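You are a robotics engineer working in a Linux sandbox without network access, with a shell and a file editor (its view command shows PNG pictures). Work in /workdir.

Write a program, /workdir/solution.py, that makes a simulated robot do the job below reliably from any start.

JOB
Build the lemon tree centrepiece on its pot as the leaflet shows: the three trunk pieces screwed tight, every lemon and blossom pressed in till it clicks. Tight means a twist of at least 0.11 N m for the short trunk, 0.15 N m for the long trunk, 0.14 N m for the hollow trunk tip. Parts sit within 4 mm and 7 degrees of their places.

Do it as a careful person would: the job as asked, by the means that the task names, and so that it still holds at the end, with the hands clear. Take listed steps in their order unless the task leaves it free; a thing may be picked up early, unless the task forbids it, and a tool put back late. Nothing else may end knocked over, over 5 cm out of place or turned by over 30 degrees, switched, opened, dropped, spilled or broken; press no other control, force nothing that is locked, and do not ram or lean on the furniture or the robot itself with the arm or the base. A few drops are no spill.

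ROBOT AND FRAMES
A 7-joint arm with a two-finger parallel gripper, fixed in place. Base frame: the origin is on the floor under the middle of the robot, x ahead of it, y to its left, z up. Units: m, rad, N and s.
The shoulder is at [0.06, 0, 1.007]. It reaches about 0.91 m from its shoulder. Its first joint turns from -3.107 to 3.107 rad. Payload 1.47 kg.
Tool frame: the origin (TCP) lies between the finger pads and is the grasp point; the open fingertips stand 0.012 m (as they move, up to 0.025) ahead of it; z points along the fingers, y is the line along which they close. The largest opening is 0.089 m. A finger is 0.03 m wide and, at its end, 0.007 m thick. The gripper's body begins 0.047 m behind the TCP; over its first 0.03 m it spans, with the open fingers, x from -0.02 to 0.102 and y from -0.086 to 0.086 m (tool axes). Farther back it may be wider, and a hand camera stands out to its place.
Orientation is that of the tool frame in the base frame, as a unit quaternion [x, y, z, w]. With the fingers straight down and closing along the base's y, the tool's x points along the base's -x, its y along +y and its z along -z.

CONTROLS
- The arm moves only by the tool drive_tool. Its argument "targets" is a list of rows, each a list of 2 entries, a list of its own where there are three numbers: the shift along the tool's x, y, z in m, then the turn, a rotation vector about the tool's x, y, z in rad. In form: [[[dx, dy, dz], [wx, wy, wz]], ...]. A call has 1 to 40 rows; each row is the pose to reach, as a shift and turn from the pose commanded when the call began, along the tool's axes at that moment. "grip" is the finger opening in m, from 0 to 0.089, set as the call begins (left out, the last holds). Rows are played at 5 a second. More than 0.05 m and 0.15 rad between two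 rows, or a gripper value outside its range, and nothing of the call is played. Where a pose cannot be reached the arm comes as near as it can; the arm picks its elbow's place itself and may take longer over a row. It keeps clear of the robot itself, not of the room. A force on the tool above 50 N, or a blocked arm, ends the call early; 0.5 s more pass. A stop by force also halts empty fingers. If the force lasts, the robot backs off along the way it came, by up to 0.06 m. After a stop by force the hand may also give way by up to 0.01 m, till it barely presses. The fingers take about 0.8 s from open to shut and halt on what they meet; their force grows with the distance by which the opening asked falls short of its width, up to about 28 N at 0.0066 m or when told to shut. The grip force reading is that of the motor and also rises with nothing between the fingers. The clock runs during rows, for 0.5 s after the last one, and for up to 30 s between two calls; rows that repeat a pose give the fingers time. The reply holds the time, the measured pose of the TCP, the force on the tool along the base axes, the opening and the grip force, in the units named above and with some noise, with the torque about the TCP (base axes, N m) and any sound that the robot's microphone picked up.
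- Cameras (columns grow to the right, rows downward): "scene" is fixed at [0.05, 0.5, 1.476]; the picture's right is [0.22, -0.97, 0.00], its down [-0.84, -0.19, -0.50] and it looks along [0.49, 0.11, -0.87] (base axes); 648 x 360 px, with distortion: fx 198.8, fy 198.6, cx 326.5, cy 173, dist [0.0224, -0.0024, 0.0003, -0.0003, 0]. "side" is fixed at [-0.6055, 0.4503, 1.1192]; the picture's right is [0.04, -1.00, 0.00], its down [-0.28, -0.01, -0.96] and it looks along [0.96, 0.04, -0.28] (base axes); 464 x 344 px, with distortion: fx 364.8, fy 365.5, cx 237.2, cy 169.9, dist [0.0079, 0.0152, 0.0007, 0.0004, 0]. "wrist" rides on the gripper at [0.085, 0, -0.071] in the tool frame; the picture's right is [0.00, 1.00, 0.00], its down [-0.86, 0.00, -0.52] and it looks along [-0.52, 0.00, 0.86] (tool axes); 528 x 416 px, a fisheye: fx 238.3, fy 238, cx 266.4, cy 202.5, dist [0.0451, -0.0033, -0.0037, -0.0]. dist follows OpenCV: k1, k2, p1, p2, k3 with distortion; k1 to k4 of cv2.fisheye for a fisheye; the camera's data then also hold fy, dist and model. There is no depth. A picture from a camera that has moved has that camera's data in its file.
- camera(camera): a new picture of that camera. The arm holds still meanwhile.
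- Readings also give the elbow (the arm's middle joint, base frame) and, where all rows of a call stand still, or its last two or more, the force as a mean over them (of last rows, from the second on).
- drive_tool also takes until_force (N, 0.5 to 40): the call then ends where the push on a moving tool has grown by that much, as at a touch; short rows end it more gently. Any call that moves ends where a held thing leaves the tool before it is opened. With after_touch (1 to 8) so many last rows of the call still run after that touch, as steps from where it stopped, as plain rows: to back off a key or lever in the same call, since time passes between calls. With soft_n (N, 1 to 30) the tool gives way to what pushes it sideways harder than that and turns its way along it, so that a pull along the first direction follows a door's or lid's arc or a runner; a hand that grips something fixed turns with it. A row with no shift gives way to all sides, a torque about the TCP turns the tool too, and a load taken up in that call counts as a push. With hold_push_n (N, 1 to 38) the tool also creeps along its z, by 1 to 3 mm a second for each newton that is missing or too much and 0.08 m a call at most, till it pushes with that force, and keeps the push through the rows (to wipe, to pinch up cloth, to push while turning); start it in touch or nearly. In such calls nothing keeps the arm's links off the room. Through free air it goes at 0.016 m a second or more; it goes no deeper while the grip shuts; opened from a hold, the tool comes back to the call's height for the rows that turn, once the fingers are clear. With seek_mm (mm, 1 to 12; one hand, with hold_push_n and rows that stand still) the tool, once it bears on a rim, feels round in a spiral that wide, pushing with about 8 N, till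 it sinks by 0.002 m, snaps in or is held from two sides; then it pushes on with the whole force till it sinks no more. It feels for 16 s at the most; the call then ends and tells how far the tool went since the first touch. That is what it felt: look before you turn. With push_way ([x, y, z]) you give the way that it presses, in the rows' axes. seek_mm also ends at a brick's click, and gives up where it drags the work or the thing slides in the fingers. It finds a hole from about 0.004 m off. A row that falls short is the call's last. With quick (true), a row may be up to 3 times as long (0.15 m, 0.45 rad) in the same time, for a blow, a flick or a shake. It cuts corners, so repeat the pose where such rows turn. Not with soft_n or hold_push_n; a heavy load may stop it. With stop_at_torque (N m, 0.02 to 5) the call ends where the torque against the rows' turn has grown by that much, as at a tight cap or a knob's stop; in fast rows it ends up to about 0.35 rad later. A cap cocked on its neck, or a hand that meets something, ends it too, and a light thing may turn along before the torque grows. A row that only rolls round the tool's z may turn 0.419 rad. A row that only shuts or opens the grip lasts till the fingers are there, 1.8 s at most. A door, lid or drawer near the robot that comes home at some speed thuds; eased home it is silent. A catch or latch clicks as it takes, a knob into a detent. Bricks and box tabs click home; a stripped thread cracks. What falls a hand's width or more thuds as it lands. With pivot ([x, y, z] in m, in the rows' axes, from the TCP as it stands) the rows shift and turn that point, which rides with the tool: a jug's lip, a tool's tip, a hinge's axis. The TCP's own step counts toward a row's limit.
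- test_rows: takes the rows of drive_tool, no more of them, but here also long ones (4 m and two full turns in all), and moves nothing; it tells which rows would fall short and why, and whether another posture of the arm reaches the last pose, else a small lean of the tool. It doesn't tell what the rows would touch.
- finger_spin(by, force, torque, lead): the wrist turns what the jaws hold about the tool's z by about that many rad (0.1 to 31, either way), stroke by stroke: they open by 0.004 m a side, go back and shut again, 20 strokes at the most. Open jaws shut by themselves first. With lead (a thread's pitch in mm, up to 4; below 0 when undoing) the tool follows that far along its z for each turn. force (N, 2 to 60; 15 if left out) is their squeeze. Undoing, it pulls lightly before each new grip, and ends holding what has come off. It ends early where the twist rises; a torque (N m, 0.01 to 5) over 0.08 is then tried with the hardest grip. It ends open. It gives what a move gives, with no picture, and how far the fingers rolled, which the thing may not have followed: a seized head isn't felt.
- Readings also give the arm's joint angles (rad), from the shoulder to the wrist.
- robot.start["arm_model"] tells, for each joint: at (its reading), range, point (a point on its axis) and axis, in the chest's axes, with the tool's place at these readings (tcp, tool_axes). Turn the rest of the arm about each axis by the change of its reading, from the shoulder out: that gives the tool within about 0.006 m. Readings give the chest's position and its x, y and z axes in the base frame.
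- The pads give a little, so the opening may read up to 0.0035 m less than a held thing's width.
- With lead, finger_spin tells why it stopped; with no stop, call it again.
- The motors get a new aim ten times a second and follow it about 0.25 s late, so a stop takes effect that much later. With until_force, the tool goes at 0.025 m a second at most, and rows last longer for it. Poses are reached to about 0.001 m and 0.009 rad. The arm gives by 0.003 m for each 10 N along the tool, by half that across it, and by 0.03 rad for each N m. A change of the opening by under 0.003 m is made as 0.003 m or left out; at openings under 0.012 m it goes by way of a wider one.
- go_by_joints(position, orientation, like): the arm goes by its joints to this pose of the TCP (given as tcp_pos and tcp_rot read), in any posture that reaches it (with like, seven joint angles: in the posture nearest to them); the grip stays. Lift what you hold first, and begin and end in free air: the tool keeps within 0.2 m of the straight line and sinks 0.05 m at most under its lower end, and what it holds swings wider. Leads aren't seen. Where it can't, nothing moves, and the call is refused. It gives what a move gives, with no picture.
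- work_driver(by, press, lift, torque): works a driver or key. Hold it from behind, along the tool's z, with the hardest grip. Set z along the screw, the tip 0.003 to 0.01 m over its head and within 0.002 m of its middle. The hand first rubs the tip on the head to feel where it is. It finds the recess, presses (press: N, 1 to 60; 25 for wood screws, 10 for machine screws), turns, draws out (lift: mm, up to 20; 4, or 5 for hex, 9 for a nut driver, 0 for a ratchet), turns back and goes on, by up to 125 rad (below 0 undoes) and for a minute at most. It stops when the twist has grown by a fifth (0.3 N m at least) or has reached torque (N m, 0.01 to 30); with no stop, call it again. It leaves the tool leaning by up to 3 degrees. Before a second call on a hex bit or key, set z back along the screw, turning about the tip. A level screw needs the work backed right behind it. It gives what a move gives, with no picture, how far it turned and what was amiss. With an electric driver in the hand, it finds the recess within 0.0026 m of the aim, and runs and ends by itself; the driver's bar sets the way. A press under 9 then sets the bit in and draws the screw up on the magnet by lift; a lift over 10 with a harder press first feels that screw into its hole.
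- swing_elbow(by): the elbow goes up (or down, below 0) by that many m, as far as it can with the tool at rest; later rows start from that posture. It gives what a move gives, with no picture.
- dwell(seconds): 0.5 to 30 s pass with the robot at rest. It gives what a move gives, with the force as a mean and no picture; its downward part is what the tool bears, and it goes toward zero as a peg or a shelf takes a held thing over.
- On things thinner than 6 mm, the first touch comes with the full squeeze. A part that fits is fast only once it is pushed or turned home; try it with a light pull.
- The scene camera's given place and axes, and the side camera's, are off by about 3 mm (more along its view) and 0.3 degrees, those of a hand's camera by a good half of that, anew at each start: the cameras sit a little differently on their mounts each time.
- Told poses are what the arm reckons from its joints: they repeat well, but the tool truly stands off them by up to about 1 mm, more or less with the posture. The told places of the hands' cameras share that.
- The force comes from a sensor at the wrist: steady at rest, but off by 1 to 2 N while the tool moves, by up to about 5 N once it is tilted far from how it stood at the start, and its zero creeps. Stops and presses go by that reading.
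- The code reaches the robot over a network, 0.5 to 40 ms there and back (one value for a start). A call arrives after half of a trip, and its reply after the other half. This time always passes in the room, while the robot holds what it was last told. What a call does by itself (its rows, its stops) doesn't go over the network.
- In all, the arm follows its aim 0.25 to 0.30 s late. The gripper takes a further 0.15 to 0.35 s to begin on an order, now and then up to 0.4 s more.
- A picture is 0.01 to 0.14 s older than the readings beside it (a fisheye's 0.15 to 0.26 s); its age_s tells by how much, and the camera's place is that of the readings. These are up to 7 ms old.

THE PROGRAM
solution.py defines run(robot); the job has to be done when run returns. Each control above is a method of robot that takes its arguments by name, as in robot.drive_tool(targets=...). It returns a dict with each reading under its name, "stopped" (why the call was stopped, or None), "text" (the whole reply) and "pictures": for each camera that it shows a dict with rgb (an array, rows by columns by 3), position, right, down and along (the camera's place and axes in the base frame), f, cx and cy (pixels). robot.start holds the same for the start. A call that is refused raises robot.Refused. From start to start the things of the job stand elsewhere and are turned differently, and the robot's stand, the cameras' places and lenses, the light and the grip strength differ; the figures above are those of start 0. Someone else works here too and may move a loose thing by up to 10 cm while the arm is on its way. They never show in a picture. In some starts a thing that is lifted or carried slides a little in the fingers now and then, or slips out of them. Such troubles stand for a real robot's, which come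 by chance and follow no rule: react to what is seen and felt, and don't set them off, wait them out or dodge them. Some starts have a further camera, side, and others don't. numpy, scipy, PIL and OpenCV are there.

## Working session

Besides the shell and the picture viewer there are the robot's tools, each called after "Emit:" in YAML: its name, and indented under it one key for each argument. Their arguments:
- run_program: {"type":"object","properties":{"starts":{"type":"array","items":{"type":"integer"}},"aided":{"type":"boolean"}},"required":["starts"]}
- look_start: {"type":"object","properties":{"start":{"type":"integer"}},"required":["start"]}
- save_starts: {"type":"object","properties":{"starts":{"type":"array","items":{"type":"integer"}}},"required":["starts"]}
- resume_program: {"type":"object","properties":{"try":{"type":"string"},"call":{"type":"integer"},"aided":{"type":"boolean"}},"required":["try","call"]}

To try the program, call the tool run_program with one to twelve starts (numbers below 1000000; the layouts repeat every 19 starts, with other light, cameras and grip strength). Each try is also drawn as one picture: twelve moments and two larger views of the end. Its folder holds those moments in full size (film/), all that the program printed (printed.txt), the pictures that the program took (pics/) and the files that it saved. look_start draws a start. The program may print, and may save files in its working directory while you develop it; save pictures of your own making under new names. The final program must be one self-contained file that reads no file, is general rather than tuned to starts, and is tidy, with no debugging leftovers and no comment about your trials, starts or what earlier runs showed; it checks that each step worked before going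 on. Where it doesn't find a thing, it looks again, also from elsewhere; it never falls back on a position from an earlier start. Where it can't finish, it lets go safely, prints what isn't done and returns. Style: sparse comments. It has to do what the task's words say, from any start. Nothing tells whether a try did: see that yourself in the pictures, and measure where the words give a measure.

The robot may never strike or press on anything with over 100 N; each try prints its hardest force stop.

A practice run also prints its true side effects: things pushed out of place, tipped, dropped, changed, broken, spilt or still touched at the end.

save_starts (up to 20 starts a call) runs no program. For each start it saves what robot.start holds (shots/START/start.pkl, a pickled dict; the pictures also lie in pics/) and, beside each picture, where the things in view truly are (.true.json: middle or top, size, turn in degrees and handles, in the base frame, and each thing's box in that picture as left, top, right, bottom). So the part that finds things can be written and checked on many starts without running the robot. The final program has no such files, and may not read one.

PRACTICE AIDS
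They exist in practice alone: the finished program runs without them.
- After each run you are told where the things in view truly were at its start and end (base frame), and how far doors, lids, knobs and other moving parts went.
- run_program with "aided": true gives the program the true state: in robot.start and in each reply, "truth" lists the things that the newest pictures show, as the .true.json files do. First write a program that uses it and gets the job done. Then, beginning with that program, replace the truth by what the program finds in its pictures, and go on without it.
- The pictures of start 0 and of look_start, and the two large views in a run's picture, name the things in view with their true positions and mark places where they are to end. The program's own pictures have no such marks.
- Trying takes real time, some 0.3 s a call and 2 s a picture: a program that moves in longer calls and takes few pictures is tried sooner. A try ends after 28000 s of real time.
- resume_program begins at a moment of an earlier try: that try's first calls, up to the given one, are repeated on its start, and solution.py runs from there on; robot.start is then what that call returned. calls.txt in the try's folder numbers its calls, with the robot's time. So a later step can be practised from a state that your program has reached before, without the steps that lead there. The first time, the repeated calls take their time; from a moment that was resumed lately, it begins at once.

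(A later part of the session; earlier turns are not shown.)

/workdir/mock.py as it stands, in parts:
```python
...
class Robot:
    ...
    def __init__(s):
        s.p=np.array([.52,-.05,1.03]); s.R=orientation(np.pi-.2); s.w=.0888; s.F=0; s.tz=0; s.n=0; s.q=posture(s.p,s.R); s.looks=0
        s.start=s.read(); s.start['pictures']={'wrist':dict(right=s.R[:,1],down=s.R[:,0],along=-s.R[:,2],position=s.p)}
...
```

```bash
cd /workdir && cat src/g_build.py src/h_plan.py
```

```text
# ---------------------------------------------------------------- the scene

KIT = [SHORT_TRUNK, LARGE_WREATH, LONG_TRUNK] + [LEMON] * 7 + [BLOSSOM] * 4 + [SMALL_WREATH, TRUNK_TIP, LEAFY_LEMON]


class Scene:
    """What stands where, and the moves and looks that find it out."""

    def __init__(self, robot):
        self.hand = Hand(robot)
        self.fixed, self.loose, self.built = np.zeros((0, 3)), [], []
        self.held = self.table = self.front = None

    def cloud(self, without=None):
        return np.concatenate([self.fixed] + [p.points for p in self.loose + self.built if p is not without])

    def reach(self, p, R):
        """Goes to a pose if there is a free way to it."""
        hand = self.hand
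        way = route(self.cloud(), hand.joints, p, R, hand.width, self.held)
        if way is None:
            return False
        start, end = way
        if np.linalg.norm(start - hand.p) > 0.004:
            hand.slide(start - hand.p)
        try:
            hand.jump(end, R)
        except Refusal:
            return False
        if np.linalg.norm(p - end) > 0.001:
            hand.slide(p - hand.p)
        return True

    def travel(self, *poses):
        if not any(self.reach(*pose) for pose in poses):
            raise Trouble("there is no free way")

    def look_from(self, poses):
        return [self.hand.look() for pose in poses if self.reach(*pose)]

    @staticmethod
    def outlook(direction, radius, z, turn, tilt=0.0):
        return np.r_[(SHOULDER + radius * level(direction))[:2], z], orientation(direction + turn, tilt)

    def find_pot(self):
        hand, views = self.hand, []
        for radius, directions in ((0.38, (-0.7, 0, 0.7)), (0.45, (1.2, 0.35, -0.35, -1.2))):
            for direction in directions:
                hand.jump(*self.outlook(direction, radius, 1.05, 2.9))
                views.append(hand.look())
            colour = table_colour(views, TABLE_TINT, [0.16, 0.12, 0.08, 0.05, 0.03])
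            hand.tint = TABLE_TINT if colour is None else colour / colour[0]
            for view in views:
                view.classify(hand.tint)
            chart = Chart(views, (0.4, 0), 0.7, 0.005)
            for foot, _ in chart.peaks(chart.standing(POT), 0.4, 0.1):
                return Part(POT, foot)
        raise Trouble("the pot was not found")

    def calibrate_on(self, pot):
        hand, views, ahead = self.hand, [], heading(pot.base)
        poses = [(pot.at(0.27), turn, 0) for turn in (2.6, 0.5, -1.6)]
        poses += [(pot.at(0.16), turn, 0) for turn in (-2.6, -0.9, 0.9, 2.6)]
        poses += [(pot.at(0.2) + 0.07 * side * level(ahead + np.pi / 2), 2.6, 0) for side in (-1, 1)]
        poses += [(pot.at(0.2) - 0.07 * level(ahead), 0, 0.3)]
        for p, turn, tilt in poses:
            hand.jump(p, orientation(ahead + turn, tilt))
            views.append(hand.look())
        hand.mount, pot = calibrate(pot, views, hand.mount)
        note("mount", mm(hand.mount), pot.base)  # DEV
        self.built = [pot]

    def survey(self, thorough=False):
        """Finds the tree and the parts that are still to be built in."""
        pot = self.built[0]
        ahead = heading(pot.base)
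        poses = [self.outlook(ahead + a, 0.38, 1.05, 2.9) for a in (1.1, 0.55, 0, -0.55, -1.1)]
        poses += [self.outlook(ahead + a, 0.58, 1.07, 0, 0.3) for a in (-0.8, -0.27, 0.27, 0.8)]
        if thorough:
            poses += [self.outlook(ahead + a, 0.5, 1.06, 1.5 * np.sign(a)) for a in (0.9, 0.4, -0.4, -0.9)]
        views = self.look_from(poses)
        if len(views) < 3:
            raise Trouble("the table cannot be overlooked")
        self.follow_tree(views)
        chart = Chart([v.past(self.built) for v in views], pot.base, 0.72, 0.003)
        if self.table is None:
            self.table = chart.table_top()
            foot, self.front = Chart(views, pot.base, 0.7, 0.005).leaflet(ahead)
            self.fixed = np.r_[leaflet_points(foot, self.front), fence_points(self.table),
                               chart.trays(chart.within(self.table))]
        wanted = list(KIT)
        for part in self.built[1:]:
            wanted.remove(part.kind)
        self.loose = identify(chart, chart.within(self.table), wanted)
        for part in self.loose: note("found", part.kind.name, part.base, "%.2f" % part.match, "" if part.upright else part.axis)  # DEV
        if len(self.loose) < len(wanted) and not thorough:
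            self.survey(True)

    def follow_tree(self, views):
        """Moves the tree to where these views show its green top, if that is clearly elsewhere."""
        base = self.built[0].base
        height, radius = (0.114, 0.086) if len(self.built) > 2 else (0.069, 0.0616)
        chart = Chart(views, base, 0.24)
        score = chart.share("green", height, (radius - 0.014, radius - 0.002)) - chart.share(
            "green", height, (radius + 0.004, radius + 0.016))
        for foot, value in chart.peaks(score * (apart(chart.grid, base) < 0.13), 0.2, 1, 1):
            note("tree", mm(foot - base), value)  # DEV
            if apart(foot, base) > 0.012 and score[len(score) // 2, len(score) // 2] < 0.7 * value:
                self.shift_tree(foot - base)

    def shift_tree(self, shift):
        for part in self.built:
            part.base = part.base + shift * [1, 1, 0]

    def measure(self, part, views, spread):
        found = fit(part, views, spread)
        if found.match < 0.3 and part.kind.period:
            found = fit(turned_to_match(part, views), views, spread)
        note("measure", part.kind.name, mm(found.base - part.base), mm(rotvec(found.turn @ part.turn.T)), "%.2f" % found.match, found.base, versus(found, views[-1]))  # DEV
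        if found.match < 0.22:
            raise Trouble(f"the {part.kind.name} is not where it was")
        return found

    def measure_tree(self, part, views):
        """Measures a part of the tree anew, and moves the rest along with it."""
        above = [p for p in self.built if p.base[2] > part.base[2]]
        found = self.measure(part, [v.past(above) for v in views],
                             [0.002, 0.002, 0.001, 0.002, 0.002, 0.05 * bool(part.kind.period)])
        self.shift_tree(found.base - part.base)
        part.base, part.turn = found.base, found.turn

    def look_at_tree(self):
        top = self.built[0].base * [1, 1, 0] + (max(p.points[:, 2].max() for p in self.built) + 0.06) * UP
        views = self.look_from([(top, orientation(heading(top) + turn)) for turn in (2.1, 0, -2.1)])
        if not views:
            raise Trouble("the tree cannot be overlooked")
        return views

    def in_front(self, view, part):
        return [p for p in self.loose + self.built if p is not part and apart(p.base, part.base) < 0.25
                and np.linalg.norm(p.at(0.03) - view.eye) < np.linalg.norm(part.at(0.03) - view.eye)]

    def check_neighbours(self, view, part):
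        for other in self.loose:
            if other is not part and apart(other.base, part.base) < 0.2:
                if is_gone(other, view.past(self.in_front(view, other))):
                    raise Trouble(f"a {other.kind.name} has moved")

    def check_hold(self):
        if self.hand.width < self.held.kind.width - 0.008:
            kind, self.held = self.held.kind, None
            raise Trouble(f"the {kind.name} is not in the hand")

    def look_in_hand(self):
        """Takes a picture and follows a slide of the held part; returns the view past that part."""
        view = self.hand.look()
        self.check_hold()
        guess, close = self.held.carried(view.tcp, view.tool), view.limited_to(view.round_fingers)
        firm = fit(guess, [close], [0.0003, 0.0003, 0.0003, 0.004, 0.006, 0.01], view.tool, reaches=(3, 2, 2))
        slid = fit(guess, [close], [0.002, 0.0005, 0.004, 0.005, 0.05, 0.01], view.tool, reaches=(12, 7, 4, 2.5, 2))
        found = slid if slid.match > firm.match + 0.08 else firm
        for f in (firm, slid): note("held", f is found, mm(f.seen_from(view.tcp, view.tool).base - self.held.base), mm(view.tool.T @ rotvec(f.turn @ guess.turn.T)), "%.2f" % f.match, versus(f, view))  # DEV
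        self.held = found.seen_from(view.tcp, view.tool)
        return view.past([found])


# ---------------------------------------------------------------- choosing a grip

TILTS = (0, 0.15, -0.15, 0.3, -0.3, 0.42, -0.45, 0.52, 0.62, -0.6, 0.75, -0.75, 0.9, -0.9, 1.05, -1.05, 1.2, -1.2,
         1.35, -1.35, 1.57, -1.57)
SPINS = np.arange(0, 2 * np.pi, np.pi / 12)
PICK_GAP = 0.016
RELEASE_GAP = 0.006


@dataclass(eq=False)
class Seat:
    """Where a part's foot ends, on the part that bears it. entry: how far it slides in, or on, to get there."""
    kind: Kind
    bearer: Part
    offset: np.ndarray
    entry: float
    yaw: float = 0.0

    @property
    def place(self):
        return Part(self.kind, self.bearer.base + self.bearer.turn @ self.offset, rot(self.yaw * UP))


def socket_seats(kind, bearer, offsets):
    return [Seat(kind, bearer, s - SOCKET * UP, SOCKET, bearing(bearer.turn @ s)) for s in offsets]


def table_seats(kind, cloud, table):
    """The freest spots on the table for standing a part down."""
    spots = np.array([SHOULDER + r * level(a) for r in np.arange(0.34, 0.67, 0.04) for a in np.arange(-2, 2, 0.06)])
    inside = np.array([cv2.pointPolygonTest(table, (float(x), float(y)), True) for x, y, _ in spots])
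    room = np.minimum(cdist(spots[:, :2], cloud[::3, :2]).min(1), inside - 0.02).clip(max=0.13)
    room -= 0.05 * abs(apart(spots, SHOULDER) - 0.48)
    seats = []
    while room.max() > kind.radius + 0.005 and len(seats) < 3:
        spot = spots[room.argmax()]
        seats.append(Seat(kind, Part(kind, np.r_[spot[:2], TABLE]), np.zeros(3), 0.0))
        room[apart(spots, spot) < 0.1] = 0
    return seats


def grips(cloud, part, tilt):
    """The freest grips on a part with this tilt: (ease, pose in the hand)."""
    kind = part.kind
    if part.upright:
        choices = [(kind.grip_depth, spin) for spin in SPINS] if abs(tilt) < 1.3 else []
    else:
        choices = product((0.012, 0.009, 0.006), (0, np.pi)) if abs(tilt) > 0.7 else []
    found = []
    for depth, spin in choices:
        held = spun(in_hand(kind, tilt, depth), spin)
        firmness = 1 if part.upright else (depth / 0.012) ** 1.5
        found.append((firmness * ease(cloud, part, held, kind.width + PICK_GAP, (0, 0.03, 0.07)), held))
    return sorted((g for g in found if g[0] > 0), key=lambda g: -g[0])[:6 if kind.period else 1]


def landing(cloud, held, seats):
    """The freest way to bring a held part to one of these seats: (ease, seat, spin)."""
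    kind = held.kind
    # Spins count from the hand, so that one of them lies squarely between a socket's neighbours.
    spins = np.arange(0, 6.28, kind.period) if kind.period else SPINS + bearing(held.turn[1]) - np.pi / 2
    return max(((ease(cloud, spun(seat.place, spin), held, kind.width + RELEASE_GAP, (0, 0.025, 0.06)), seat, spin)
                for seat, spin in product(seats, spins)), key=lambda option: option[0], default=(-1, None, 0))


def best_grip(cloud, part, seats):
    """The grip that leaves the hand the most room both at a part and at a seat, or None."""
    best, chosen = -np.inf, None
    for tilt in TILTS:
        if best < 1.3 - abs(tilt):
            for first, held in grips(cloud, part, tilt):
                second = landing(cloud, held, seats)[0]
                score = min(first, second) + 0.1 * (first + second) - abs(tilt)
                if second > 0 and score > best:
                    best, chosen = score, held
    if chosen: note("plan", part.kind.name, part.base, "score %.2f" % best, "tilt %.2f" % np.arcsin(-chosen.axis[0]), "entry", seats[0].entry)  # DEV
    return chosen
```

```bash
cd /workdir && cat src/i_build.py devtail.py dv.py build.sh mkres.py lg.sh
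```

```text
# ---------------------------------------------------------------- building

TIGHT = {SHORT_TRUNK: 0.11, LONG_TRUNK: 0.15, TRUNK_TIP: 0.14}
GIVE = 0.00055
ATTEMPTS = 10


class Builder(Scene):
    def __init__(self, robot):
        super().__init__(robot)
        self.setbacks = 0

    def foot(self):
        return self.hand.p + self.hand.R @ self.held.base

    # -- picking

    def plan(self, seats):
        """A part for one of these seats and a grip; failing that, a grip for standing it down elsewhere first."""
        kind = seats[0].kind
        parts = sorted((p for p in self.loose if p.kind is kind), key=lambda p: apart(p.base, SHOULDER))
        parts = parts[len(seats) - 1::-1] + parts[len(seats):]
        for direct, part in product((True, False), parts):
            cloud = self.cloud(part)
            held = best_grip(cloud, part, seats if direct else table_seats(kind, cloud, self.table))
            if held is not None:
                return part, held
        raise Trouble(f"no {kind.name} can be reached" if parts else f"no {kind.name} was found")

    def pick(self, part, held, wary):
        hand, kind, guess, views = self.hand, part.kind, copy(part), []
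        lean = 0.0 if part.upright else 0.06
        spread = [0.004, 0.004, 0.002, lean, lean, 2 * lean + 0.05 * bool(kind.period)]

        def look_again():
            view = hand.look()
            if not views and wary:
                self.check_neighbours(view, part)
            views.append(view.past(self.in_front(view, part)))
            self.measure(part, views[-1:], spread)
            found = self.measure(guess, views, spread)
            part.base, part.turn = found.base, found.turn if part.upright else resting(found.axis)

        hand.grip(kind.width + PICK_GAP)
        p, R = tool_pose(part, held)
        overhead = -(R @ LENS) * [1, 1, 0]
        self.travel(*[(p + rise * UP + share * overhead, R) for rise in (0.1, 0.15, 0.07) for share in (0.75, 0.35, 0)])
        look_again()
        p, R = tool_pose(part, held)
        above = max(0.035, part.points[:, 2].max() + 0.012 - (p + 0.025 * R[:, 2])[2])
        self.travel((p + above * UP, R), (p + 0.7 * above * UP, R))
        look_again()
        middle = held.at(kind.grip_height)
        hand.steer(middle, part.at(kind.grip_height) + (hand.p - p)[2] * UP, 0.001)
        hand.steer(middle, part.at(kind.grip_height), 0.0006)
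        look_again()
        hand.steer(middle, part.at(kind.grip_height))
        self.held, self.setbacks = part.seen_from(hand.p, hand.R), 0
        self.loose.remove(part)
        hand.grip(0)
        self.check_hold()
        hand.slide(0.035 * UP, 0.012)
        self.look_in_hand()

    # -- placing

    def bear_down(self, zero, force, floor, step=0.002):
        """Lowers the held part until it bears with this force, clicks or reaches the floor; gives way sideways."""
        hand, clicks = self.hand, self.hand.clicks
        for _ in range(40):
            load = hand.force - zero
            if load[2] >= force or self.foot()[2] <= floor or hand.clicks > clicks:
                break
            aside = 0.0002 * (load - np.clip(load, -0.7, 0.7)) * [1, 1, 0]
            down = min(step, GIVE * (force - load[2]) + 0.0004) if load[2] > 1 else step
            if hand.shift(aside - down * UP, rest=2):
                raise Trouble("the hand was stopped as it pushed")
        return hand.force[2] - zero[2]

    def unload(self, zero):
        for _ in range(4):
            load = self.hand.force - zero
            if np.linalg.norm(load) < 1.5:
                return
            self.hand.shift(load * [0.0002, 0.0002, 0.85 * GIVE], step=0.004, rest=2)

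    def approach(self, seat, spin):
        """Brings the held part just over its seat, measuring both on the way."""
        views = []
        for stops in (((0.04, 0.3), (0.04, 0), (0.07, 0), (0.1, 0)), ((0.015, 0),), ((0.015, 0),)):
            p, R = tool_pose(spun(seat.place, spin), self.held)
            if len(views) == 2 and np.linalg.norm(rotvec(R @ self.hand.R.T)) < 0.025:
                return
            overhead = -(R @ LENS) * [1, 1, 0]
            self.travel(*[(p + (seat.entry + rise) * UP + share * overhead, R) for rise, share in stops])
            views.append(self.look_in_hand())
            if seat.entry and seat.kind not in WREATHS:
                self.measure_tree(seat.bearer, views)

    def feel_in(self, seat):
        """Tries the likeliest spots with light touches until the held part enters; returns the force at rest."""
        hand, aim = self.hand, seat.place.base + seat.entry * UP
        ticks = np.arange(-0.003, 0.0031, 0.0001)
        spots = aim + np.stack(np.meshgrid(ticks, ticks, [0.0]), -1).reshape(-1, 3)
        odds = np.exp(-0.5 * (apart(spots, aim) / 0.0008) ** 2) + 0.01 * np.exp(-apart(spots, aim) / 0.001)
        rim, rise = aim[2], 0.003
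        for touch in range(16 + 12 * self.setbacks):
            hand.steer(self.held.base, np.r_[spots[odds.argmax(), :2], rim + rise])
            zero = hand.force
            self.bear_down(zero, 1.5, rim - 0.004, 0.0015)
            self.check_hold()
            foot, load = self.foot(), hand.force - zero
            note("peck", touch, mm(foot - aim), load)  # DEV
            if foot[2] < rim - 0.0033:
                return zero
            rim, rise = (foot[2] if touch == 0 else max(rim, foot[2])), 0.0012
            odds *= 1 - 0.97 * np.exp(-(apart(spots, foot) / 0.00055) ** 4)
            # A chamfer pushes toward the hole.
            odds *= np.exp(unit((spots - foot)[:, :2]) @ load[:2] / max(load[2], 1.5))
            hand.slide(0.003 * UP)
        raise Trouble(f"the {seat.kind.name} does not go in")

    def let_go(self, zero):
        self.unload(zero)
        kind, self.held = self.held.kind, None
        self.hand.grip(kind.width + RELEASE_GAP)

    def stand_down(self):
        """Stands the held part on a free spot of the table."""
        hand, kind, cloud = self.hand, self.held.kind, self.cloud()
        spots = table_seats(kind, cloud, self.table)
        room, seat, spin = landing(cloud, self.held, spots[max(self.setbacks - 2, 0):] or spots)
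        if room <= 0:
            raise Trouble(f"there is no room to put the {kind.name} down")
        self.approach(seat, spin)
        hand.steer(self.held.base, seat.place.base + 0.005 * UP, 0.002)
        zero = hand.force
        self.bear_down(zero, 1.5, TABLE - 0.012, 0.0015)
        self.loose.append(Part(kind, np.r_[self.foot()[:2], TABLE], spun(seat.place, spin).turn))
        self.let_go(zero)
        hand.grip(kind.width + PICK_GAP)
        hand.slide(0.06 * UP, 0.012)

    def place(self, seats):
        """Puts the held part into one of these seats and returns that; stands it down if this grip will not do."""
        hand, kind = self.hand, self.held.kind
        room, seat, spin = landing(self.cloud(), self.held, seats)
        if room <= 0 or self.setbacks > 1:
            return self.stand_down()
        self.approach(seat, spin)
        clicks, floor = hand.clicks, seat.place.base[2]
        zero = self.feel_in(seat)
        if kind in WREATHS:
            hand.shift((floor + 0.004 - self.foot()[2]) * UP, step=0.0015, rest=2, until_force=3)
        load = self.bear_down(zero, 4, floor - 0.006) if hand.clicks == clicks else 4
        note("down", mm(self.foot() - seat.place.base), load)  # DEV
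        self.check_hold()
        if load < 2 or self.foot()[2] > floor + 0.009:
            raise Trouble(f"the {kind.name} does not come to its seat")
        if kind not in TRUNKS + WREATHS and hand.clicks == clicks:
            self.bear_down(zero, 26, floor - 0.006)
            note("pressed", mm(self.foot() - seat.place.base), hand.force - zero, hand.clicks - clicks)  # DEV
        part = Part(kind, seat.place.base, hand.R @ self.held.turn if kind.period else np.eye(3))
        part.fast = kind in WREATHS or (kind not in TRUNKS and hand.clicks > clicks)
        self.built.append(part)
        if kind in TRUNKS:
            self.unload(zero)
            part.base = np.r_[self.foot()[:2], floor]
        self.let_go(zero)
        return seat

    # -- fastening

    def come_over(self, part, grips, width, height):
        """Brings the upright hand to a height over its freest grip on a part that is built in; returns that grip."""
        cloud = self.cloud(part)
        held = max(grips, key=lambda held: ease(cloud, part, held, width, (0, 0.025, 0.06)))
        p, R = tool_pose(part, held)
        self.hand.slide(0.05 * UP, 0.012)
        self.hand.grip(width)
        self.travel((p + height * UP, R))
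        return held

    def screw_tight(self, part):
        hand, kind = self.hand, part.kind
        upright = in_hand(kind, 0, kind.grip_depth)
        offset = hand.p + hand.R @ upright.base - part.base
        if between(hand.R[:, 2], -UP) > 0.03 or np.abs(offset - THREAD * UP).max() > 0.004:
            self.come_over(part, [spun(upright, spin) for spin in SPINS], kind.width + PICK_GAP, 0.06)
        hand.steer(upright.base, part.base + THREAD * UP, 0.0005)
        R = rot(max(hand.joints[6] - 2.0, 0) * UP) @ hand.R
        left = 2 * np.pi * THREAD / PITCH + 9
        while left > 0.5:
            stopped = hand.call("finger_spin", by=min(left, 31.0), force=15.0, torque=0.12, lead=1000 * PITCH)
            left -= np.inf if stopped else max(hand.reading["fingers rolled"], 3)
        hand.go(hand.p, R, rest=1)
        zero, twists = hand.twist, []
        hand.grip(0)
        # The thread turns on stiffly for a few degrees before it comes to its end, where the pads begin to slip.
        while len(twists) < 14 and max(twists, default=0) < 0.27:
            hand.shift(np.zeros(3), turn=-0.03 * UP, rest=2)
            twists.append(hand.twist - zero)
        note("twists", np.round(twists, 2))  # DEV
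        hand.grip(kind.width + RELEASE_GAP)
        if max(twists) < TIGHT[kind] + 0.03:
            raise Trouble(f"the {kind.name} does not come tight")

    def press_home(self, part):
        """Presses on a part's top with the shut fingers until it clicks."""
        hand, top = self.hand, max(shape.points[:, 2].max() for shape in part.kind.shapes)
        turn = orientation(0).T
        under = Part(part.kind, (fingertip(0) + top) * UP, turn)
        held = self.come_over(part, [spun(under, spin) for spin in SPINS], 0.0, 0.035)
        self.held, clicks = held, hand.clicks
        try:
            hand.steer(held.base, part.base + 0.009 * UP, 0.001)
            zero = hand.force
            self.bear_down(zero, 34, part.base[2] - 0.008)
            note("topped", mm(self.foot() - part.base), hand.force - zero, hand.clicks - clicks)  # DEV
            self.unload(zero)
        finally:
            self.held = None
        if hand.clicks == clicks:
            raise Trouble(f"the {part.kind.name} does not click")

    def fasten(self, part):
        if not part.fast:
            (self.screw_tight if part.kind in TRUNKS else self.press_home)(part)
            part.fast = True
        self.hand.slide(0.06 * UP, 0.012)

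    def inspect(self, part):
        """Looks at a part that is built in, and measures the tree anew if others are to go on it."""
        views = [self.hand.look()]
        if part.kind in TRUNKS + WREATHS:
            views += self.look_at_tree()
            for wreath in [p for p in self.built[-2:-1] if p.kind in WREATHS]:
                self.measure_tree(wreath, views)
            self.measure_tree(part, views)
        else:
            self.measure(part, views, [0.0005, 0.0005, 0.003, 0.01, 0.01, 0])

    # -- the job

    def recover(self):
        """Backs off after a setback and, with an empty hand, takes stock again."""
        hand = self.hand
        self.setbacks += 1
        if self.held is not None:
            hand.call("dwell", seconds=1.0)
            if hand.width < self.held.kind.width - 0.008:
                self.held = None
        if hand.p[2] < 1.1:
            hand.shift(0.05 * UP, step=0.012)
        if self.held is None:
            self.survey()

    def mount(self, seats):
        """Builds one part into one of these seats, and strikes that seat off."""
        seat, trouble = None, None
        for attempt in range(ATTEMPTS):
            try:
                if trouble:
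                    trouble = None
                    self.recover()
                if seat is None:
                    if self.held is None:
                        self.pick(*self.plan(seats), wary=attempt == 0)
                    seat = self.place(seats)
                if seat is not None:
                    self.fasten(self.built[-1])
                    self.inspect(self.built[-1])
                    seats.remove(seat)
                    return self.built[-1]
            except Trouble as error:
                trouble = error
                print("Setback:", trouble)
        raise trouble or Trouble(f"no grip brings the {seats[0].kind.name} to its seat")

    def fill(self, seats):
        return [self.mount(seats) for _ in range(len(seats))][-1]

    def build(self):
        self.calibrate_on(self.find_pot())
        self.survey()
        pot = self.built[0]
        short = self.fill([Seat(SHORT_TRUNK, pot, 0.07 * UP, 0.016)])
        large = self.fill([Seat(LARGE_WREATH, short, 0.032 * UP, STUD, self.front)])
        long = self.fill([Seat(LONG_TRUNK, large, HUB * UP, 0.016)])
        self.fill(socket_seats(LEMON, large, LOWER_SOCKETS))
        self.fill(socket_seats(BLOSSOM, large, BLOSSOM_SOCKETS))
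        facing = self.front + np.pi + wrap(bearing(large.turn[:, 0]) - self.front, np.pi / 2)
        small = self.fill([Seat(SMALL_WREATH, long, 0.06 * UP, STUD, facing)])
        tip = self.fill([Seat(TRUNK_TIP, small, HUB * UP, 0.016)])
        self.fill(socket_seats(LEMON, small, UPPER_SOCKETS))
        self.fill([Seat(LEAFY_LEMON, tip, (0.046 - SOCKET) * UP, SOCKET)])


def run(robot):
    try:
        Builder(robot).build()
    except Trouble as trouble:
        print("Not done:", trouble)


# ================= dev harness
import pickle, traceback, time
np.set_printoptions(precision=4, suppress=True, linewidth=220)
_log = open("log.txt", "w"); _meta = []; _state = {"n": 0, "truth": None}
def note(*a): _log.write("#%d " % _state["n"] + " ".join(map(str, a)) + "\n"); _log.flush()
def mm(v): return np.round(np.asarray(v) * 1e3, 1)
_print = print
def print(*a): note("PRINT", *a); _print(*a)
_KNOWN = ('time_s','tcp_pos','tcp_rot','force','ft_torque','width','grasp_force','joint angles','elbow','chest position','chest axes',"joints allow a turn about the tool's z of",'mean force','stopped')
class Spy:
    def __init__(s, robot): s.r = robot; s.start = robot.start; s.Refused = robot.Refused
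    def __getattr__(s, name):
        def call(**k):
            try: r = getattr(s.r, name)(**k)
            except s.Refused as e: note("   REFUSED", name, e); raise
            _state["n"] += 1
            if name == "camera": _state["truth"] = r.get("truth"); return r
            if name != "test_rows":
                extra = [l[:130] for l in r["text"].split("\n") if l.split(":")[0] not in _KNOWN]
                opts = {a: b for a, b in k.items() if a not in ("targets", "position", "orientation", "like", "seconds")}
                if name != "dwell" or extra:
                    note("  >", name[:5], *opts.values(), "t%.0f" % r["time_s"], mm(r["tcp_pos"]), "M" if "mean force" in r else "F", np.round(r.get("mean force", r["force"]), 1), "Tz", r["ft_torque"][2], "w", r["width"], (r["stopped"] or "")[:70], extra or "")
            return r
        return call
_look = Hand.look
def _spy_look(self, *a, **k):
    v = _look(self, *a, **k); v.n = _state["n"]; v.truth = _state["truth"]
    _meta.append((v.n, self.p, self.R, self.width, self.mount.copy(), self.tint, v.truth)); return v
Hand.look = _spy_look
_run = run
def run(robot):
    t0 = time.time()
    try: _run(Spy(robot))
    except BaseException: note(traceback.format_exc()); raise
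    finally: pickle.dump(_meta, open("meta.pkl", "wb")); note("END real %.0f s" % (time.time() - t0))
_NAME = {LEMON:'lemon pick',BLOSSOM:'blossom pick',SHORT_TRUNK:'short trunk',LONG_TRUNK:'long trunk',TRUNK_TIP:'hollow trunk tip',LARGE_WREATH:'large leaf wreath',SMALL_WREATH:'small leaf wreath'}
_MID = {LEMON:.037,BLOSSOM:.0255,SHORT_TRUNK:.039,LONG_TRUNK:.053,TRUNK_TIP:.023,LARGE_WREATH:.015,SMALL_WREATH:.015}
def versus(part, view):
    T = [t for t in (getattr(view, "truth", None) or []) if t["name"] == _NAME.get(part.kind)]
    if not T: return ""
    c = part.at(_MID[part.kind]); t = min(T, key=lambda t: np.linalg.norm(c - t["centre"]))
    return "| true-me %s tilt %s/%.1f" % (mm(t["centre"] - c), t.get("tilt"), np.degrees(between(part.axis, UP)))

# resume support: DONE parts are taken as built (from truth), MOUNT/TINT known
def resume_with(count, mount, tint, pot_xy, first=None):
    global _run
    def go(robot):
        robot.start["pictures"] = robot.camera(camera="wrist")["pictures"]
        b = Builder(robot); b.hand.mount = np.array(mount); b.hand.tint = np.array(tint)
        T = robot.camera(camera="scene")["truth"] + robot.camera(camera="wrist")["truth"]
        c = np.r_[pot_xy, TABLE]
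        yaw = lambda name: rot(np.radians([t["yaw"] for t in T if t["name"] == name][0]) * UP)
        stack = [Part(POT, c)]
        for i, kind in enumerate([SHORT_TRUNK, LARGE_WREATH, LONG_TRUNK] + [LEMON] * 4 + [BLOSSOM] * 4 + [SMALL_WREATH, TRUNK_TIP] + [LEMON] * 3):
            if i >= count: break
            if kind is SHORT_TRUNK: p = Part(kind, c + .07 * UP)
            elif kind is LARGE_WREATH: p = big = Part(kind, c + .102 * UP, yaw("large leaf wreath"))
            elif kind is LONG_TRUNK: p = Part(kind, c + .132 * UP)
            elif kind is SMALL_WREATH: p = sm = Part(kind, c + .192 * UP, yaw("small leaf wreath"))
            elif kind is TRUNK_TIP: p = Part(kind, c + .222 * UP)
            elif i < 7: p = Part(kind, big.base + big.turn @ LOWER_SOCKETS[i - 3] - SOCKET * UP)
            elif i < 11: p = Part(kind, big.base + big.turn @ BLOSSOM_SOCKETS[i - 7] - SOCKET * UP)
            else: p = Part(kind, sm.base + sm.turn @ UPPER_SOCKETS[i - 13] - SOCKET * UP)
            p.fast = True; stack.append(p)
        b.built = list(stack); todo = stack[1:]
        b.find_pot = lambda: None; b.calibrate_on = lambda pot: None
        mount0 = b.mount
        def fake(seats):
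            if todo:
                p = todo.pop(0); seats.remove(min(seats, key=lambda s: apart(s.place.base, p.base))); return p
            return mount0(seats)
        b.mount = fake
        if first: first(b)
        try: b.build()
        except Trouble as t: print("Not done:", t)
    _run = go
import glob,pickle
note=print
exec(''.join(open(f).read() for f in sorted(glob.glob('/workdir/src/[a-z]_*.py'))))
np.set_printoptions(precision=4,suppress=True,linewidth=200)
from vw import sheet
from truth import truth
M0=np.r_[LENS,rotvec(np.array([[0,1,0],[-SIGHT[2],0,SIGHT[0]],SIGHT]).T)]
def load(path,mount=M0,tint=None):
    L=pickle.load(open(path,'rb'))
    V=[View(l[1],np.array(l[2]),Rotation.from_quat(l[3]).as_matrix(),l[4],mount,TABLE_TINT) for l in L]
    if tint is None:
        c=table_colour(V[:3],TABLE_TINT,[.16,.12,.08,.05,.03]); tint=c/c[0]
    for v,l in zip(V,L): v.classify(tint); v.tag=l[0]; v.truth=l[5] if len(l)>5 else None
    return V,tint
def paint(v):
    o=np.zeros_like(v.rgb)
    for k,c in (('yellow',(0,255,255)),('green',(0,200,0)),('white',(255,255,255)),('brown',(0,0,255)),('table',(110,80,60))): o+=v.maps[k][...,None]*c
    o=np.clip(o,0,255); o[~v.usable]*=.3; return o.astype(np.uint8)
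def bgr(v,g=.7): return (255*(v.rgb[...,::-1]/255)**g).astype(np.uint8).copy()
def tri(vs,px):
    A=np.zeros((3,3));b=np.zeros(3)
    for v,p in zip(vs,px):
        d=v.ray(np.array(p,float)); M=np.eye(3)-np.outer(d,d); A+=M; b+=M@v.eye
    X=np.linalg.solve(A,b); return X,[(v.project(X)-p).round(1) for v,p in zip(vs,px)]
def draw(v,parts,h=70,sc=3,c=None):
    if c is None: c=v.project(parts[0].at(parts[0].kind.height/2))
    x,y=np.clip(c,h,[528-h,416-h]).astype(int); im=cv2.resize(bgr(v)[y-h:y+h,x-h:x+h],None,fx=sc,fy=sc,interpolation=cv2.INTER_CUBIC)
    for p in parts:
        P,N,E,W=trace(p,v,2)
        for q,e,w in zip(v.project(p.base+P@p.turn.T),E,W):
            f=lambda q:tuple((((q-[x-h,y-h]+.5)*sc-.5)*16).round().astype(int).tolist())
            cv2.circle(im,f(q),14,(255,0,0) if w>.4 else (0,0,255),-1,cv2.LINE_AA,4)
    return im
import json,os
def loadrun(d,only=None):
    if not os.path.isdir(d): d=glob.glob('/workdir/runs/*'+d)[-1]
    meta=pickle.load(open(d+'/meta.pkl','rb'))
    files=sorted(glob.glob(d+'/pics/*_wrist.png'),key=lambda f:int(os.path.basename(f).split('_')[0]))[-len(meta):]
    F=dict(zip([m[0] for m in meta],files)); V={}
    for n,p,R,w,mount,tint,tr in meta:
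        if only is not None and not only[0]<=n<=only[1]: continue
        pic=json.load(open(F[n][:-4]+'.json')); pic['rgb']=cv2.imread(F[n])[...,::-1]
        v=View(pic,p,R,w,meta[-1][4],meta[-1][5]); v.n=n; v.truth=tr; v.width=w; V[n]=v
    return V

KINDS={k.name:k for k in KIT+[POT]} 
def found(d,n):
    import re
    if not os.path.isdir(d): d=glob.glob('/workdir/runs/*'+d)[-1]
    out=[]
    for l in open(d+'/log.txt'):
        m=re.match(r'#(\d+) found (.*) \[(.*?)\] ',l)
        if m and int(m.group(1))==n: out.append(Part(KINDS[m.group(2)],np.array(m.group(3).split(),float)))
    return out
#!/bin/bash
# build.sh final | build.sh dev [extra files]
cd /workdir
if [ "$1" = final ]; then cat src/[a-z]_*.py | grep -v '  # DEV$' > solution.py; else shift; cat src/[a-z]_*.py "$@" devtail.py > solution.py; fi
python3 -c "import ast;ast.parse(open('solution.py').read())" && wc -l solution.py
import sys,pickle,glob
d=glob.glob('runs/*'+sys.argv[1])[-1]; m=pickle.load(open(d+'/meta.pkl','rb'))[-1]
print("resume_with(%s, %s, %s, (%s)%s)"%(sys.argv[2],m[4].round(6).tolist(),[float(x) for x in m[5]],sys.argv[3],", first" if len(sys.argv)>4 else ""))
sed -E 's/ q \[[^]]*\]//; s/stopped in row ([0-9]+): the force on the tool changed.{0,25}/STOP\1/; s/ T \[[^]]*\]//' $1 | grep -v -E "^jump|^grip 0.0[4-9]|^\[\]$" | cut -c1-${2:-220}
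```

```bash
cd /workdir && sed -i 's/s.R=orientation(np.pi-.2)/s.R=orientation(0)/' mock.py && ls runs | tail -12 && time python3 mock.py 018_start21 018_start27 018_start32 2>&1 | tail -30
```

```text
012_start36
013_start21
014_start21
015_start21
016_start21
017_start36
018_start21
018_start27
018_start32
018_start36
019_start36
020_start32
018_start21 ok calls 496 looks 134 30s sh1.31/-0.00 la1.38/-0.00 lo1.51/-0.00 le1.30/-0.00 le1.14/-0.00 le1.34/-0.00 le1.25/-0.00 bl0.32/0.30 bl0.32/0.30 bl0.32/0.30 bl0.30/0.30 sm1.37/-0.00 tr1.33/-0.00 le1.38/-0.00 le0.12/0.30 le1.33/-0.00 le1.46/-0.00
018_start27 ok calls 498 looks 134 19s sh1.33/-0.00 la0.82/-0.52 lo1.15/0.15 le1.30/-0.00 le1.33/-0.00 le1.25/-0.00 le1.28/-0.00 bl0.32/0.30 bl0.32/0.30 bl0.32/0.30 bl0.31/0.30 sm1.37/-0.00 tr1.33/-0.00 le1.04/-0.30 le1.02/-0.30 le1.35/-0.00 le1.46/-0.00
018_start32 ok calls 492 looks 134 19s sh1.33/-0.00 la1.38/-0.00 lo1.34/-0.00 le1.36/-0.00 le1.25/-0.00 le1.33/-0.00 le1.31/-0.00 bl0.32/0.30 bl0.32/0.30 bl0.32/0.30 bl0.32/0.30 sm1.38/-0.00 tr1.33/-0.00 le0.32/0.75 le1.36/-0.00 le1.36/-0.00 le0.81/-0.62
real	1m13.779s
user	1m4.085s
sys	0m9.083s
```

```bash
cd /workdir && ./build.sh dev
```

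```text
1508 solution.py
```

Emit:
run_program:
  starts: [38,39,41,42,43,44]
  aided: true

```text
start 38: the program ran to its end; ended at 1097 s after 731 calls; force stops 0; side effects: none; picture: runs/021_start38/film.png
truly, at the start (base frame, m): large leaf wreath middle [0.725, 0.354, 0.755], turned -44.0 degrees; small leaf wreath middle [0.334, 0.649, 0.755], turned -46.0 degrees; short trunk middle [0.449, 0.184, 0.779], turned -113.0 degrees; long trunk middle [0.576, 0.195, 0.793], turned -13.0 degrees; hollow trunk tip middle [0.461, 0.32, 0.763], turned -104.0 degrees; lemon pick middle [-0.058, 0.662, 0.777], turned 11.0 degrees; lemon pick middle [0.283, 0.406, 0.777], turned 11.0 degrees; lemon pick middle [0.38, 0.249, 0.777], turned -167.0 degrees; lemon pick middle [0.105, 0.457, 0.777], turned -120.0 degrees; lemon pick middle [0.138, 0.607, 0.783], turned -45.0 degrees; lemon pick middle [0.228, 0.596, 0.777], turned 83.0 degrees; lemon pick middle [0.243, 0.503, 0.783], turned -45.0 degrees; blossom pick middle [0.567, 0.27, 0.765], turned -9.0 degrees; blossom pick middle [0.61, 0.018, 0.765], turned -128.0 degrees; blossom pick middle [0.613, 0.53, 0.765], turned -9.0 degrees; blossom pick middle [0.5, 0.144, 0.765], turned -17.0 degrees
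truly, at the end (base frame, m): large leaf wreath middle [0.428, 0.442, 0.857], turned -43.0 degrees; small leaf wreath middle [0.334, 0.649, 0.755], turned -46.0 degrees; short trunk middle [0.427, 0.441, 0.849], turned -67.0 degrees; long trunk middle [0.427, 0.441, 0.925], turned -52.0 degrees; hollow trunk tip middle [0.461, 0.32, 0.763], turned -104.0 degrees; lemon pick middle [-0.058, 0.662, 0.777], turned 11.0 degrees; lemon pick middle [0.382, 0.485, 0.881], turned -62.0 degrees; lemon pick middle [0.385, 0.396, 0.881], turned 14.0 degrees; lemon pick middle [0.473, 0.399, 0.881], turned 120.0 degrees; lemon pick middle [0.138, 0.607, 0.783], turned -45.0 degrees; lemon pick middle [0.228, 0.596, 0.777], turned 83.0 degrees; lemon pick middle [0.471, 0.488, 0.881], turned -75.0 degrees; blossom pick middle [0.358, 0.44, 0.87], turned 54.0 degrees; blossom pick middle [0.61, 0.018, 0.765], turned -128.0 degrees; blossom pick middle [0.382, 0.269, 0.765], turned 78.0 degrees; blossom pick middle [0.5, 0.144, 0.765], turned -17.0 degrees
Setback: there is no free way
Setback: there is no free way
Setback: there is no free way
Setback: there is no free way
Setback: the blossom is not where it was
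Setback: the blossom is not where it was
Setback: the blossom is not where it was
Setback: the blossom is not where it was
Setback: the blossom is not where it was
Not done: the blossom is not where it was

start 39: the program ran to its end; ended at 894 s after 527 calls; force stops 0; side effects: tree lemon is still touched; picture: runs/021_start39/film.png
truly, at the start (base frame, m): large leaf wreath middle [0.763, 0.161, 0.755], turned -130.0 degrees; small leaf wreath middle [0.348, 0.61, 0.755], turned -172.0 degrees; short trunk middle [0.61, 0.445, 0.779], turned -159.0 degrees; long trunk middle [0.508, 0.117, 0.793], turned -22.0 degrees; hollow trunk tip middle [0.289, 0.385, 0.763], turned -53.0 degrees; lemon pick middle [0.059, 0.497, 0.777], turned -143.0 degrees; lemon pick middle [0.378, 0.314, 0.777], turned 121.0 degrees; lemon pick middle [0.025, 0.679, 0.777], turned 50.0 degrees; lemon pick middle [0.454, 0.191, 0.777], turned -150.0 degrees; lemon pick middle [0.179, 0.575, 0.783], turned -45.0 degrees; lemon pick middle [0.217, 0.726, 0.777], turned -137.0 degrees; lemon pick middle [0.284, 0.47, 0.783], turned -45.0 degrees; blossom pick middle [0.474, 0.049, 0.765], turned 76.0 degrees; blossom pick middle [0.565, 0.155, 0.765], turned 87.0 degrees; blossom pick middle [0.583, 0.37, 0.765], turned -21.0 degrees; blossom pick middle [0.409, 0.135, 0.765], turned 54.0 degrees
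truly, at the end (base frame, m): large leaf wreath middle [0.462, 0.406, 0.857], turned -136.0 degrees; small leaf wreath middle [0.348, 0.61, 0.755], turned -172.0 degrees; short trunk middle [0.462, 0.406, 0.849], turned -158.0 degrees; long trunk middle [0.462, 0.406, 0.925], turned -16.0 degrees; hollow trunk tip middle [0.289, 0.385, 0.763], turned -53.0 degrees; lemon pick middle [0.418, 0.451, 0.881], turned -85.0 degrees; lemon pick middle [0.424, 0.376, 1.141], turned -68.0 degrees; lemon pick middle [0.025, 0.679, 0.777], turned 50.0 degrees; lemon pick middle [0.505, 0.361, 0.881], turned 148.0 degrees; lemon pick middle [0.179, 0.575, 0.783], turned -45.0 degrees; lemon pick middle [0.217, 0.726, 0.777], turned -137.0 degrees; lemon pick middle [0.507, 0.45, 0.881], turned -61.0 degrees; blossom pick middle [0.474, 0.049, 0.765], turned 76.0 degrees; blossom pick middle [0.565, 0.155, 0.765], turned 87.0 degrees; blossom pick middle [0.583, 0.37, 0.765], turned -21.0 degrees; blossom pick middle [0.409, 0.135, 0.765], turned 54.0 degrees
Setback: the lemon is not where it was
Setback: the large wreath is not where it was
Setback: there is no free way
Setback: there is no room to put the lemon down
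Setback: there is no room to put the lemon down
Setback: there is no room to put the lemon down
Setback: there is no room to put the lemon down
Setback: there is no room to put the lemon down
Setback: there is no room to put the lemon down
Setback: there is no room to put the lemon down
Setback: there is no room to put the lemon down
Not done: there is no room to put the lemon down

start 41: the program ran to its end; ended at 1692 s after 1120 calls; force stops 0; side effects: none; picture: runs/021_start41/film.png
truly, at the start (base frame, m): large leaf wreath middle [0.756, 0.304, 0.755], turned -119.0 degrees; small leaf wreath middle [0.273, 0.624, 0.755], turned -124.0 degrees; short trunk middle [0.516, 0.534, 0.779], turned 10.0 degrees; long trunk middle [0.456, 0.215, 0.793], turned -69.0 degrees; hollow trunk tip middle [0.428, 0.018, 0.763], turned -13.0 degrees; lemon pick middle [-0.101, 0.598, 0.777], turned 68.0 degrees; lemon pick middle [0.013, 0.553, 0.783], turned -45.0 degrees; lemon pick middle [0.066, 0.501, 0.783], turned -45.0 degrees; lemon pick middle [0.15, 0.351, 0.777], turned 147.0 degrees; lemon pick middle [0.011, 0.781, 0.777], turned -65.0 degrees; lemon pick middle [0.287, 0.339, 0.777], turned 132.0 degrees; lemon pick middle [0.234, 0.487, 0.777], turned -62.0 degrees; blossom pick middle [0.359, 0.291, 0.765], turned 22.0 degrees; blossom pick middle [0.296, 0.242, 0.765], turned -78.0 degrees; blossom pick middle [0.504, 0.392, 0.765], turned 6.0 degrees; blossom pick middle [0.543, 0.212, 0.765], turned 173.0 degrees
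truly, at the end (base frame, m): large leaf wreath middle [0.356, 0.442, 0.857], turned -137.0 degrees; small leaf wreath middle [0.273, 0.624, 0.755], turned -124.0 degrees; short trunk middle [0.356, 0.441, 0.849], turned 25.0 degrees; long trunk middle [0.356, 0.441, 0.925], turned -63.0 degrees; hollow trunk tip middle [0.428, 0.018, 0.763], turned -13.0 degrees; lemon pick middle [-0.101, 0.598, 0.777], turned 68.0 degrees; lemon pick middle [0.013, 0.553, 0.783], turned -45.0 degrees; lemon pick middle [0.314, 0.488, 0.881], turned -33.0 degrees; lemon pick middle [0.31, 0.398, 0.881], turned -96.0 degrees; lemon pick middle [0.011, 0.781, 0.777], turned -65.0 degrees; lemon pick middle [0.399, 0.395, 0.881], turned -156.0 degrees; lemon pick middle [0.402, 0.484, 0.881], turned -169.0 degrees; blossom pick middle [0.359, 0.291, 0.765], turned 22.0 degrees; blossom pick middle [0.296, 0.242, 0.765], turned -78.0 degrees; blossom pick middle [0.426, 0.439, 0.87], turned 63.0 degrees; blossom pick middle [0.286, 0.444, 0.87], turned 52.0 degrees
Setback: the large wreath is not where it was
Setback: the blossom is not where it was
Setback: the blossom is not where it was
Setback: the blossom is not where it was
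Setback: the blossom is not where it was
Setback: the blossom is not where it was
Setback: the blossom is not where it was
Setback: the blossom is not where it was
Setback: the blossom is not where it was
Setback: the blossom is not where it was
Setback: the blossom is not where it was
Setback: the blossom is not where it was
Setback: the blossom is not where it was
Setback: the blossom is not where it was
Not done: the blossom is not where it was

start 42: the program ran to its end; ended at 971 s after 617 calls; force stops 0; side effects: tree lemon is still touched; picture: runs/021_start42/film.png
truly, at the start (base frame, m): large leaf wreath middle [0.679, -0.227, 0.755], turned 73.0 degrees; small leaf wreath middle [0.697, 0.303, 0.755], turned -163.0 degrees; short trunk middle [0.462, -0.058, 0.779], turned -40.0 degrees; long trunk middle [0.552, -0.07, 0.793], turned -117.0 degrees; hollow trunk tip middle [0.497, 0.16, 0.763], turned 47.0 degrees; lemon pick middle [0.451, 0.506, 0.783], turned -90.0 degrees; lemon pick middle [0.472, 0.611, 0.777], turned 67.0 degrees; lemon pick middle [0.722, 0.43, 0.777], turned -171.0 degrees; lemon pick middle [0.372, 0.429, 0.777], turned 65.0 degrees; lemon pick middle [0.527, 0.432, 0.783], turned -90.0 degrees; lemon pick middle [0.611, 0.503, 0.777], turned 152.0 degrees; lemon pick middle [0.745, 0.183, 0.777], turned -17.0 degrees; blossom pick middle [0.435, 0.033, 0.765], turned -72.0 degrees; blossom pick middle [0.421, -0.129, 0.765], turned 28.0 degrees; blossom pick middle [0.584, -0.002, 0.765], turned -17.0 degrees; blossom pick middle [0.659, -0.075, 0.765], turned 91.0 degrees
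truly, at the end (base frame, m): large leaf wreath middle [0.614, 0.111, 0.857], turned 83.0 degrees; small leaf wreath middle [0.697, 0.303, 0.755], turned -163.0 degrees; short trunk middle [0.614, 0.11, 0.849], turned 35.0 degrees; long trunk middle [0.614, 0.11, 0.925], turned -34.0 degrees; hollow trunk tip middle [0.517, 0.145, 0.751], turned 52.0 degrees; lemon pick middle [0.622, 0.173, 0.881], turned -67.0 degrees; lemon pick middle [0.472, 0.611, 0.777], turned 67.0 degrees; lemon pick middle [0.722, 0.43, 0.777], turned -171.0 degrees; lemon pick middle [0.394, 0.144, 1.098], turned -33.0 degrees; lemon pick middle [0.606, 0.048, 0.881], turned 144.0 degrees; lemon pick middle [0.611, 0.503, 0.777], turned 152.0 degrees; lemon pick middle [0.676, 0.102, 0.881], turned -70.0 degrees; blossom pick middle [0.435, 0.033, 0.765], turned -72.0 degrees; blossom pick middle [0.421, -0.129, 0.765], turned 28.0 degrees; blossom pick middle [0.584, -0.002, 0.765], turned -17.0 degrees; blossom pick middle [0.659, -0.075, 0.765], turned 91.0 degrees
Setback: the arm was stopped on its way
Setback: there is no free way
Setback: there is no free way
Setback: there is no room to put the lemon down
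Setback: there is no room to put the lemon down
Setback: there is no room to put the lemon down
Setback: there is no room to put the lemon down
Setback: there is no room to put the lemon down
Setback: there is no room to put the lemon down
Setback: there is no room to put the lemon down
Not done: there is no room to put the lemon down

start 43: the program ran to its end; ended at 1298 s after 851 calls; force stops 0; side effects: none; picture: runs/021_start43/film.png
truly, at the start (base frame, m): large leaf wreath middle [0.694, -0.235, 0.755], turned -50.0 degrees; small leaf wreath middle [0.664, 0.273, 0.755], turned 173.0 degrees; short trunk middle [0.634, 0.01, 0.779], turned 167.0 degrees; long trunk middle [0.407, -0.058, 0.793], turned -100.0 degrees; hollow trunk tip middle [0.781, 0.035, 0.763], turned 85.0 degrees; lemon pick middle [0.405, 0.177, 0.777], turned 133.0 degrees; lemon pick middle [0.397, 0.343, 0.777], turned 121.0 degrees; lemon pick middle [0.481, 0.177, 0.777], turned 81.0 degrees; lemon pick middle [0.473, 0.287, 0.783], turned -88.0 degrees; lemon pick middle [0.413, 0.524, 0.777], turned -102.0 degrees; lemon pick middle [0.475, 0.041, 0.777], turned 1.0 degrees; lemon pick middle [0.761, 0.153, 0.777], turned -58.0 degrees; blossom pick middle [0.534, -0.113, 0.765], turned -161.0 degrees; blossom pick middle [0.412, -0.323, 0.765], turned 98.0 degrees; blossom pick middle [0.731, 0.043, 0.765], turned -117.0 degrees; blossom pick middle [0.516, -0.04, 0.765], turned 133.0 degrees
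truly, at the end (base frame, m): large leaf wreath middle [0.614, 0.11, 0.857], turned 1.0 degrees; small leaf wreath middle [0.664, 0.273, 0.755], turned 173.0 degrees; short trunk middle [0.614, 0.11, 0.849], turned -103.0 degrees; long trunk middle [0.614, 0.11, 0.925], turned -89.0 degrees; hollow trunk tip middle [0.781, 0.035, 0.763], turned 85.0 degrees; lemon pick middle [0.551, 0.109, 0.881], turned -65.0 degrees; lemon pick middle [0.677, 0.112, 0.881], turned 122.0 degrees; lemon pick middle [0.613, 0.173, 0.881], turned 8.0 degrees; lemon pick middle [0.473, 0.287, 0.783], turned -88.0 degrees; lemon pick middle [0.413, 0.524, 0.777], turned -102.0 degrees; lemon pick middle [0.616, 0.048, 0.881], turned 61.0 degrees; lemon pick middle [0.761, 0.153, 0.777], turned -58.0 degrees; blossom pick middle [0.534, -0.113, 0.765], turned -161.0 degrees; blossom pick middle [0.412, -0.323, 0.765], turned 98.0 degrees; blossom pick middle [0.731, 0.043, 0.765], turned -117.0 degrees; blossom pick middle [0.516, -0.04, 0.765], turned 133.0 degrees
Setback: the blossom is not where it was
Setback: the blossom is not where it was
Setback: the blossom is not where it was
Setback: the blossom is not where it was
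Setback: the blossom is not where it was
Setback: the blossom is not where it was
Setback: the blossom is not where it was
Setback: the blossom is not where it was
Setback: the blossom is not where it was
Setback: the blossom is not where it was
Not done: the blossom is not where it was

start 44: the program ran to its end; ended at 1274 s after 823 calls; force stops 0; side effects: none; picture: runs/021_start44/film.png
truly, at the start (base frame, m): large leaf wreath middle [0.626, -0.331, 0.755], turned -34.0 degrees; small leaf wreath middle [0.612, 0.293, 0.755], turned 123.0 degrees; short trunk middle [0.388, 0.008, 0.779], turned 104.0 degrees; long trunk middle [0.408, -0.105, 0.793], turned -102.0 degrees; hollow trunk tip middle [0.692, 0.028, 0.763], turned -104.0 degrees; lemon pick middle [0.644, 0.464, 0.777], turned -99.0 degrees; lemon pick middle [0.392, 0.372, 0.783], turned -91.0 degrees; lemon pick middle [0.391, 0.298, 0.783], turned -91.0 degrees; lemon pick middle [0.393, 0.08, 0.777], turned 159.0 degrees; lemon pick middle [0.342, 0.508, 0.777], turned -77.0 degrees; lemon pick middle [0.563, 0.544, 0.777], turned -41.0 degrees; lemon pick middle [0.687, 0.135, 0.777], turned 106.0 degrees; blossom pick middle [0.499, -0.156, 0.765], turned 72.0 degrees; blossom pick middle [0.591, -0.107, 0.765], turned 6.0 degrees; blossom pick middle [0.456, -0.059, 0.765], turned 87.0 degrees; blossom pick middle [0.39, -0.159, 0.765], turned 68.0 degrees
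truly, at the end (base frame, m): large leaf wreath middle [0.565, 0.06, 0.857], turned -2.0 degrees; small leaf wreath middle [0.612, 0.293, 0.755], turned 123.0 degrees; short trunk middle [0.564, 0.06, 0.849], turned 60.0 degrees; long trunk middle [0.564, 0.06, 0.925], turned 177.0 degrees; hollow trunk tip middle [0.692, 0.028, 0.763], turned -104.0 degrees; lemon pick middle [0.644, 0.464, 0.777], turned -99.0 degrees; lemon pick middle [0.567, 0.123, 0.881], turned 40.0 degrees; lemon pick middle [0.563, -0.003, 0.881], turned 146.0 degrees; lemon pick middle [0.501, 0.062, 0.881], turned 171.0 degrees; lemon pick middle [0.627, 0.058, 0.881], turned 146.0 degrees; lemon pick middle [0.563, 0.544, 0.777], turned -41.0 degrees; lemon pick middle [0.687, 0.135, 0.777], turned 106.0 degrees; blossom pick middle [0.499, -0.156, 0.765], turned 72.0 degrees; blossom pick middle [0.517, 0.111, 0.87], turned 78.0 degrees; blossom pick middle [0.456, -0.059, 0.765], turned 87.0 degrees; blossom pick middle [0.39, -0.159, 0.765], turned 68.0 degrees
Setback: the blossom is not where it was
Setback: the blossom is not where it was
Setback: the blossom is not where it was
Setback: the blossom is not where it was
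Setback: the blossom is not where it was
Setback: the blossom is not where it was
Setback: the blossom is not where it was
Setback: the blossom is not where it was
Setback: the blossom is not where it was
Setback: the blossom is not where it was
Not done: the blossom is not where it was
```

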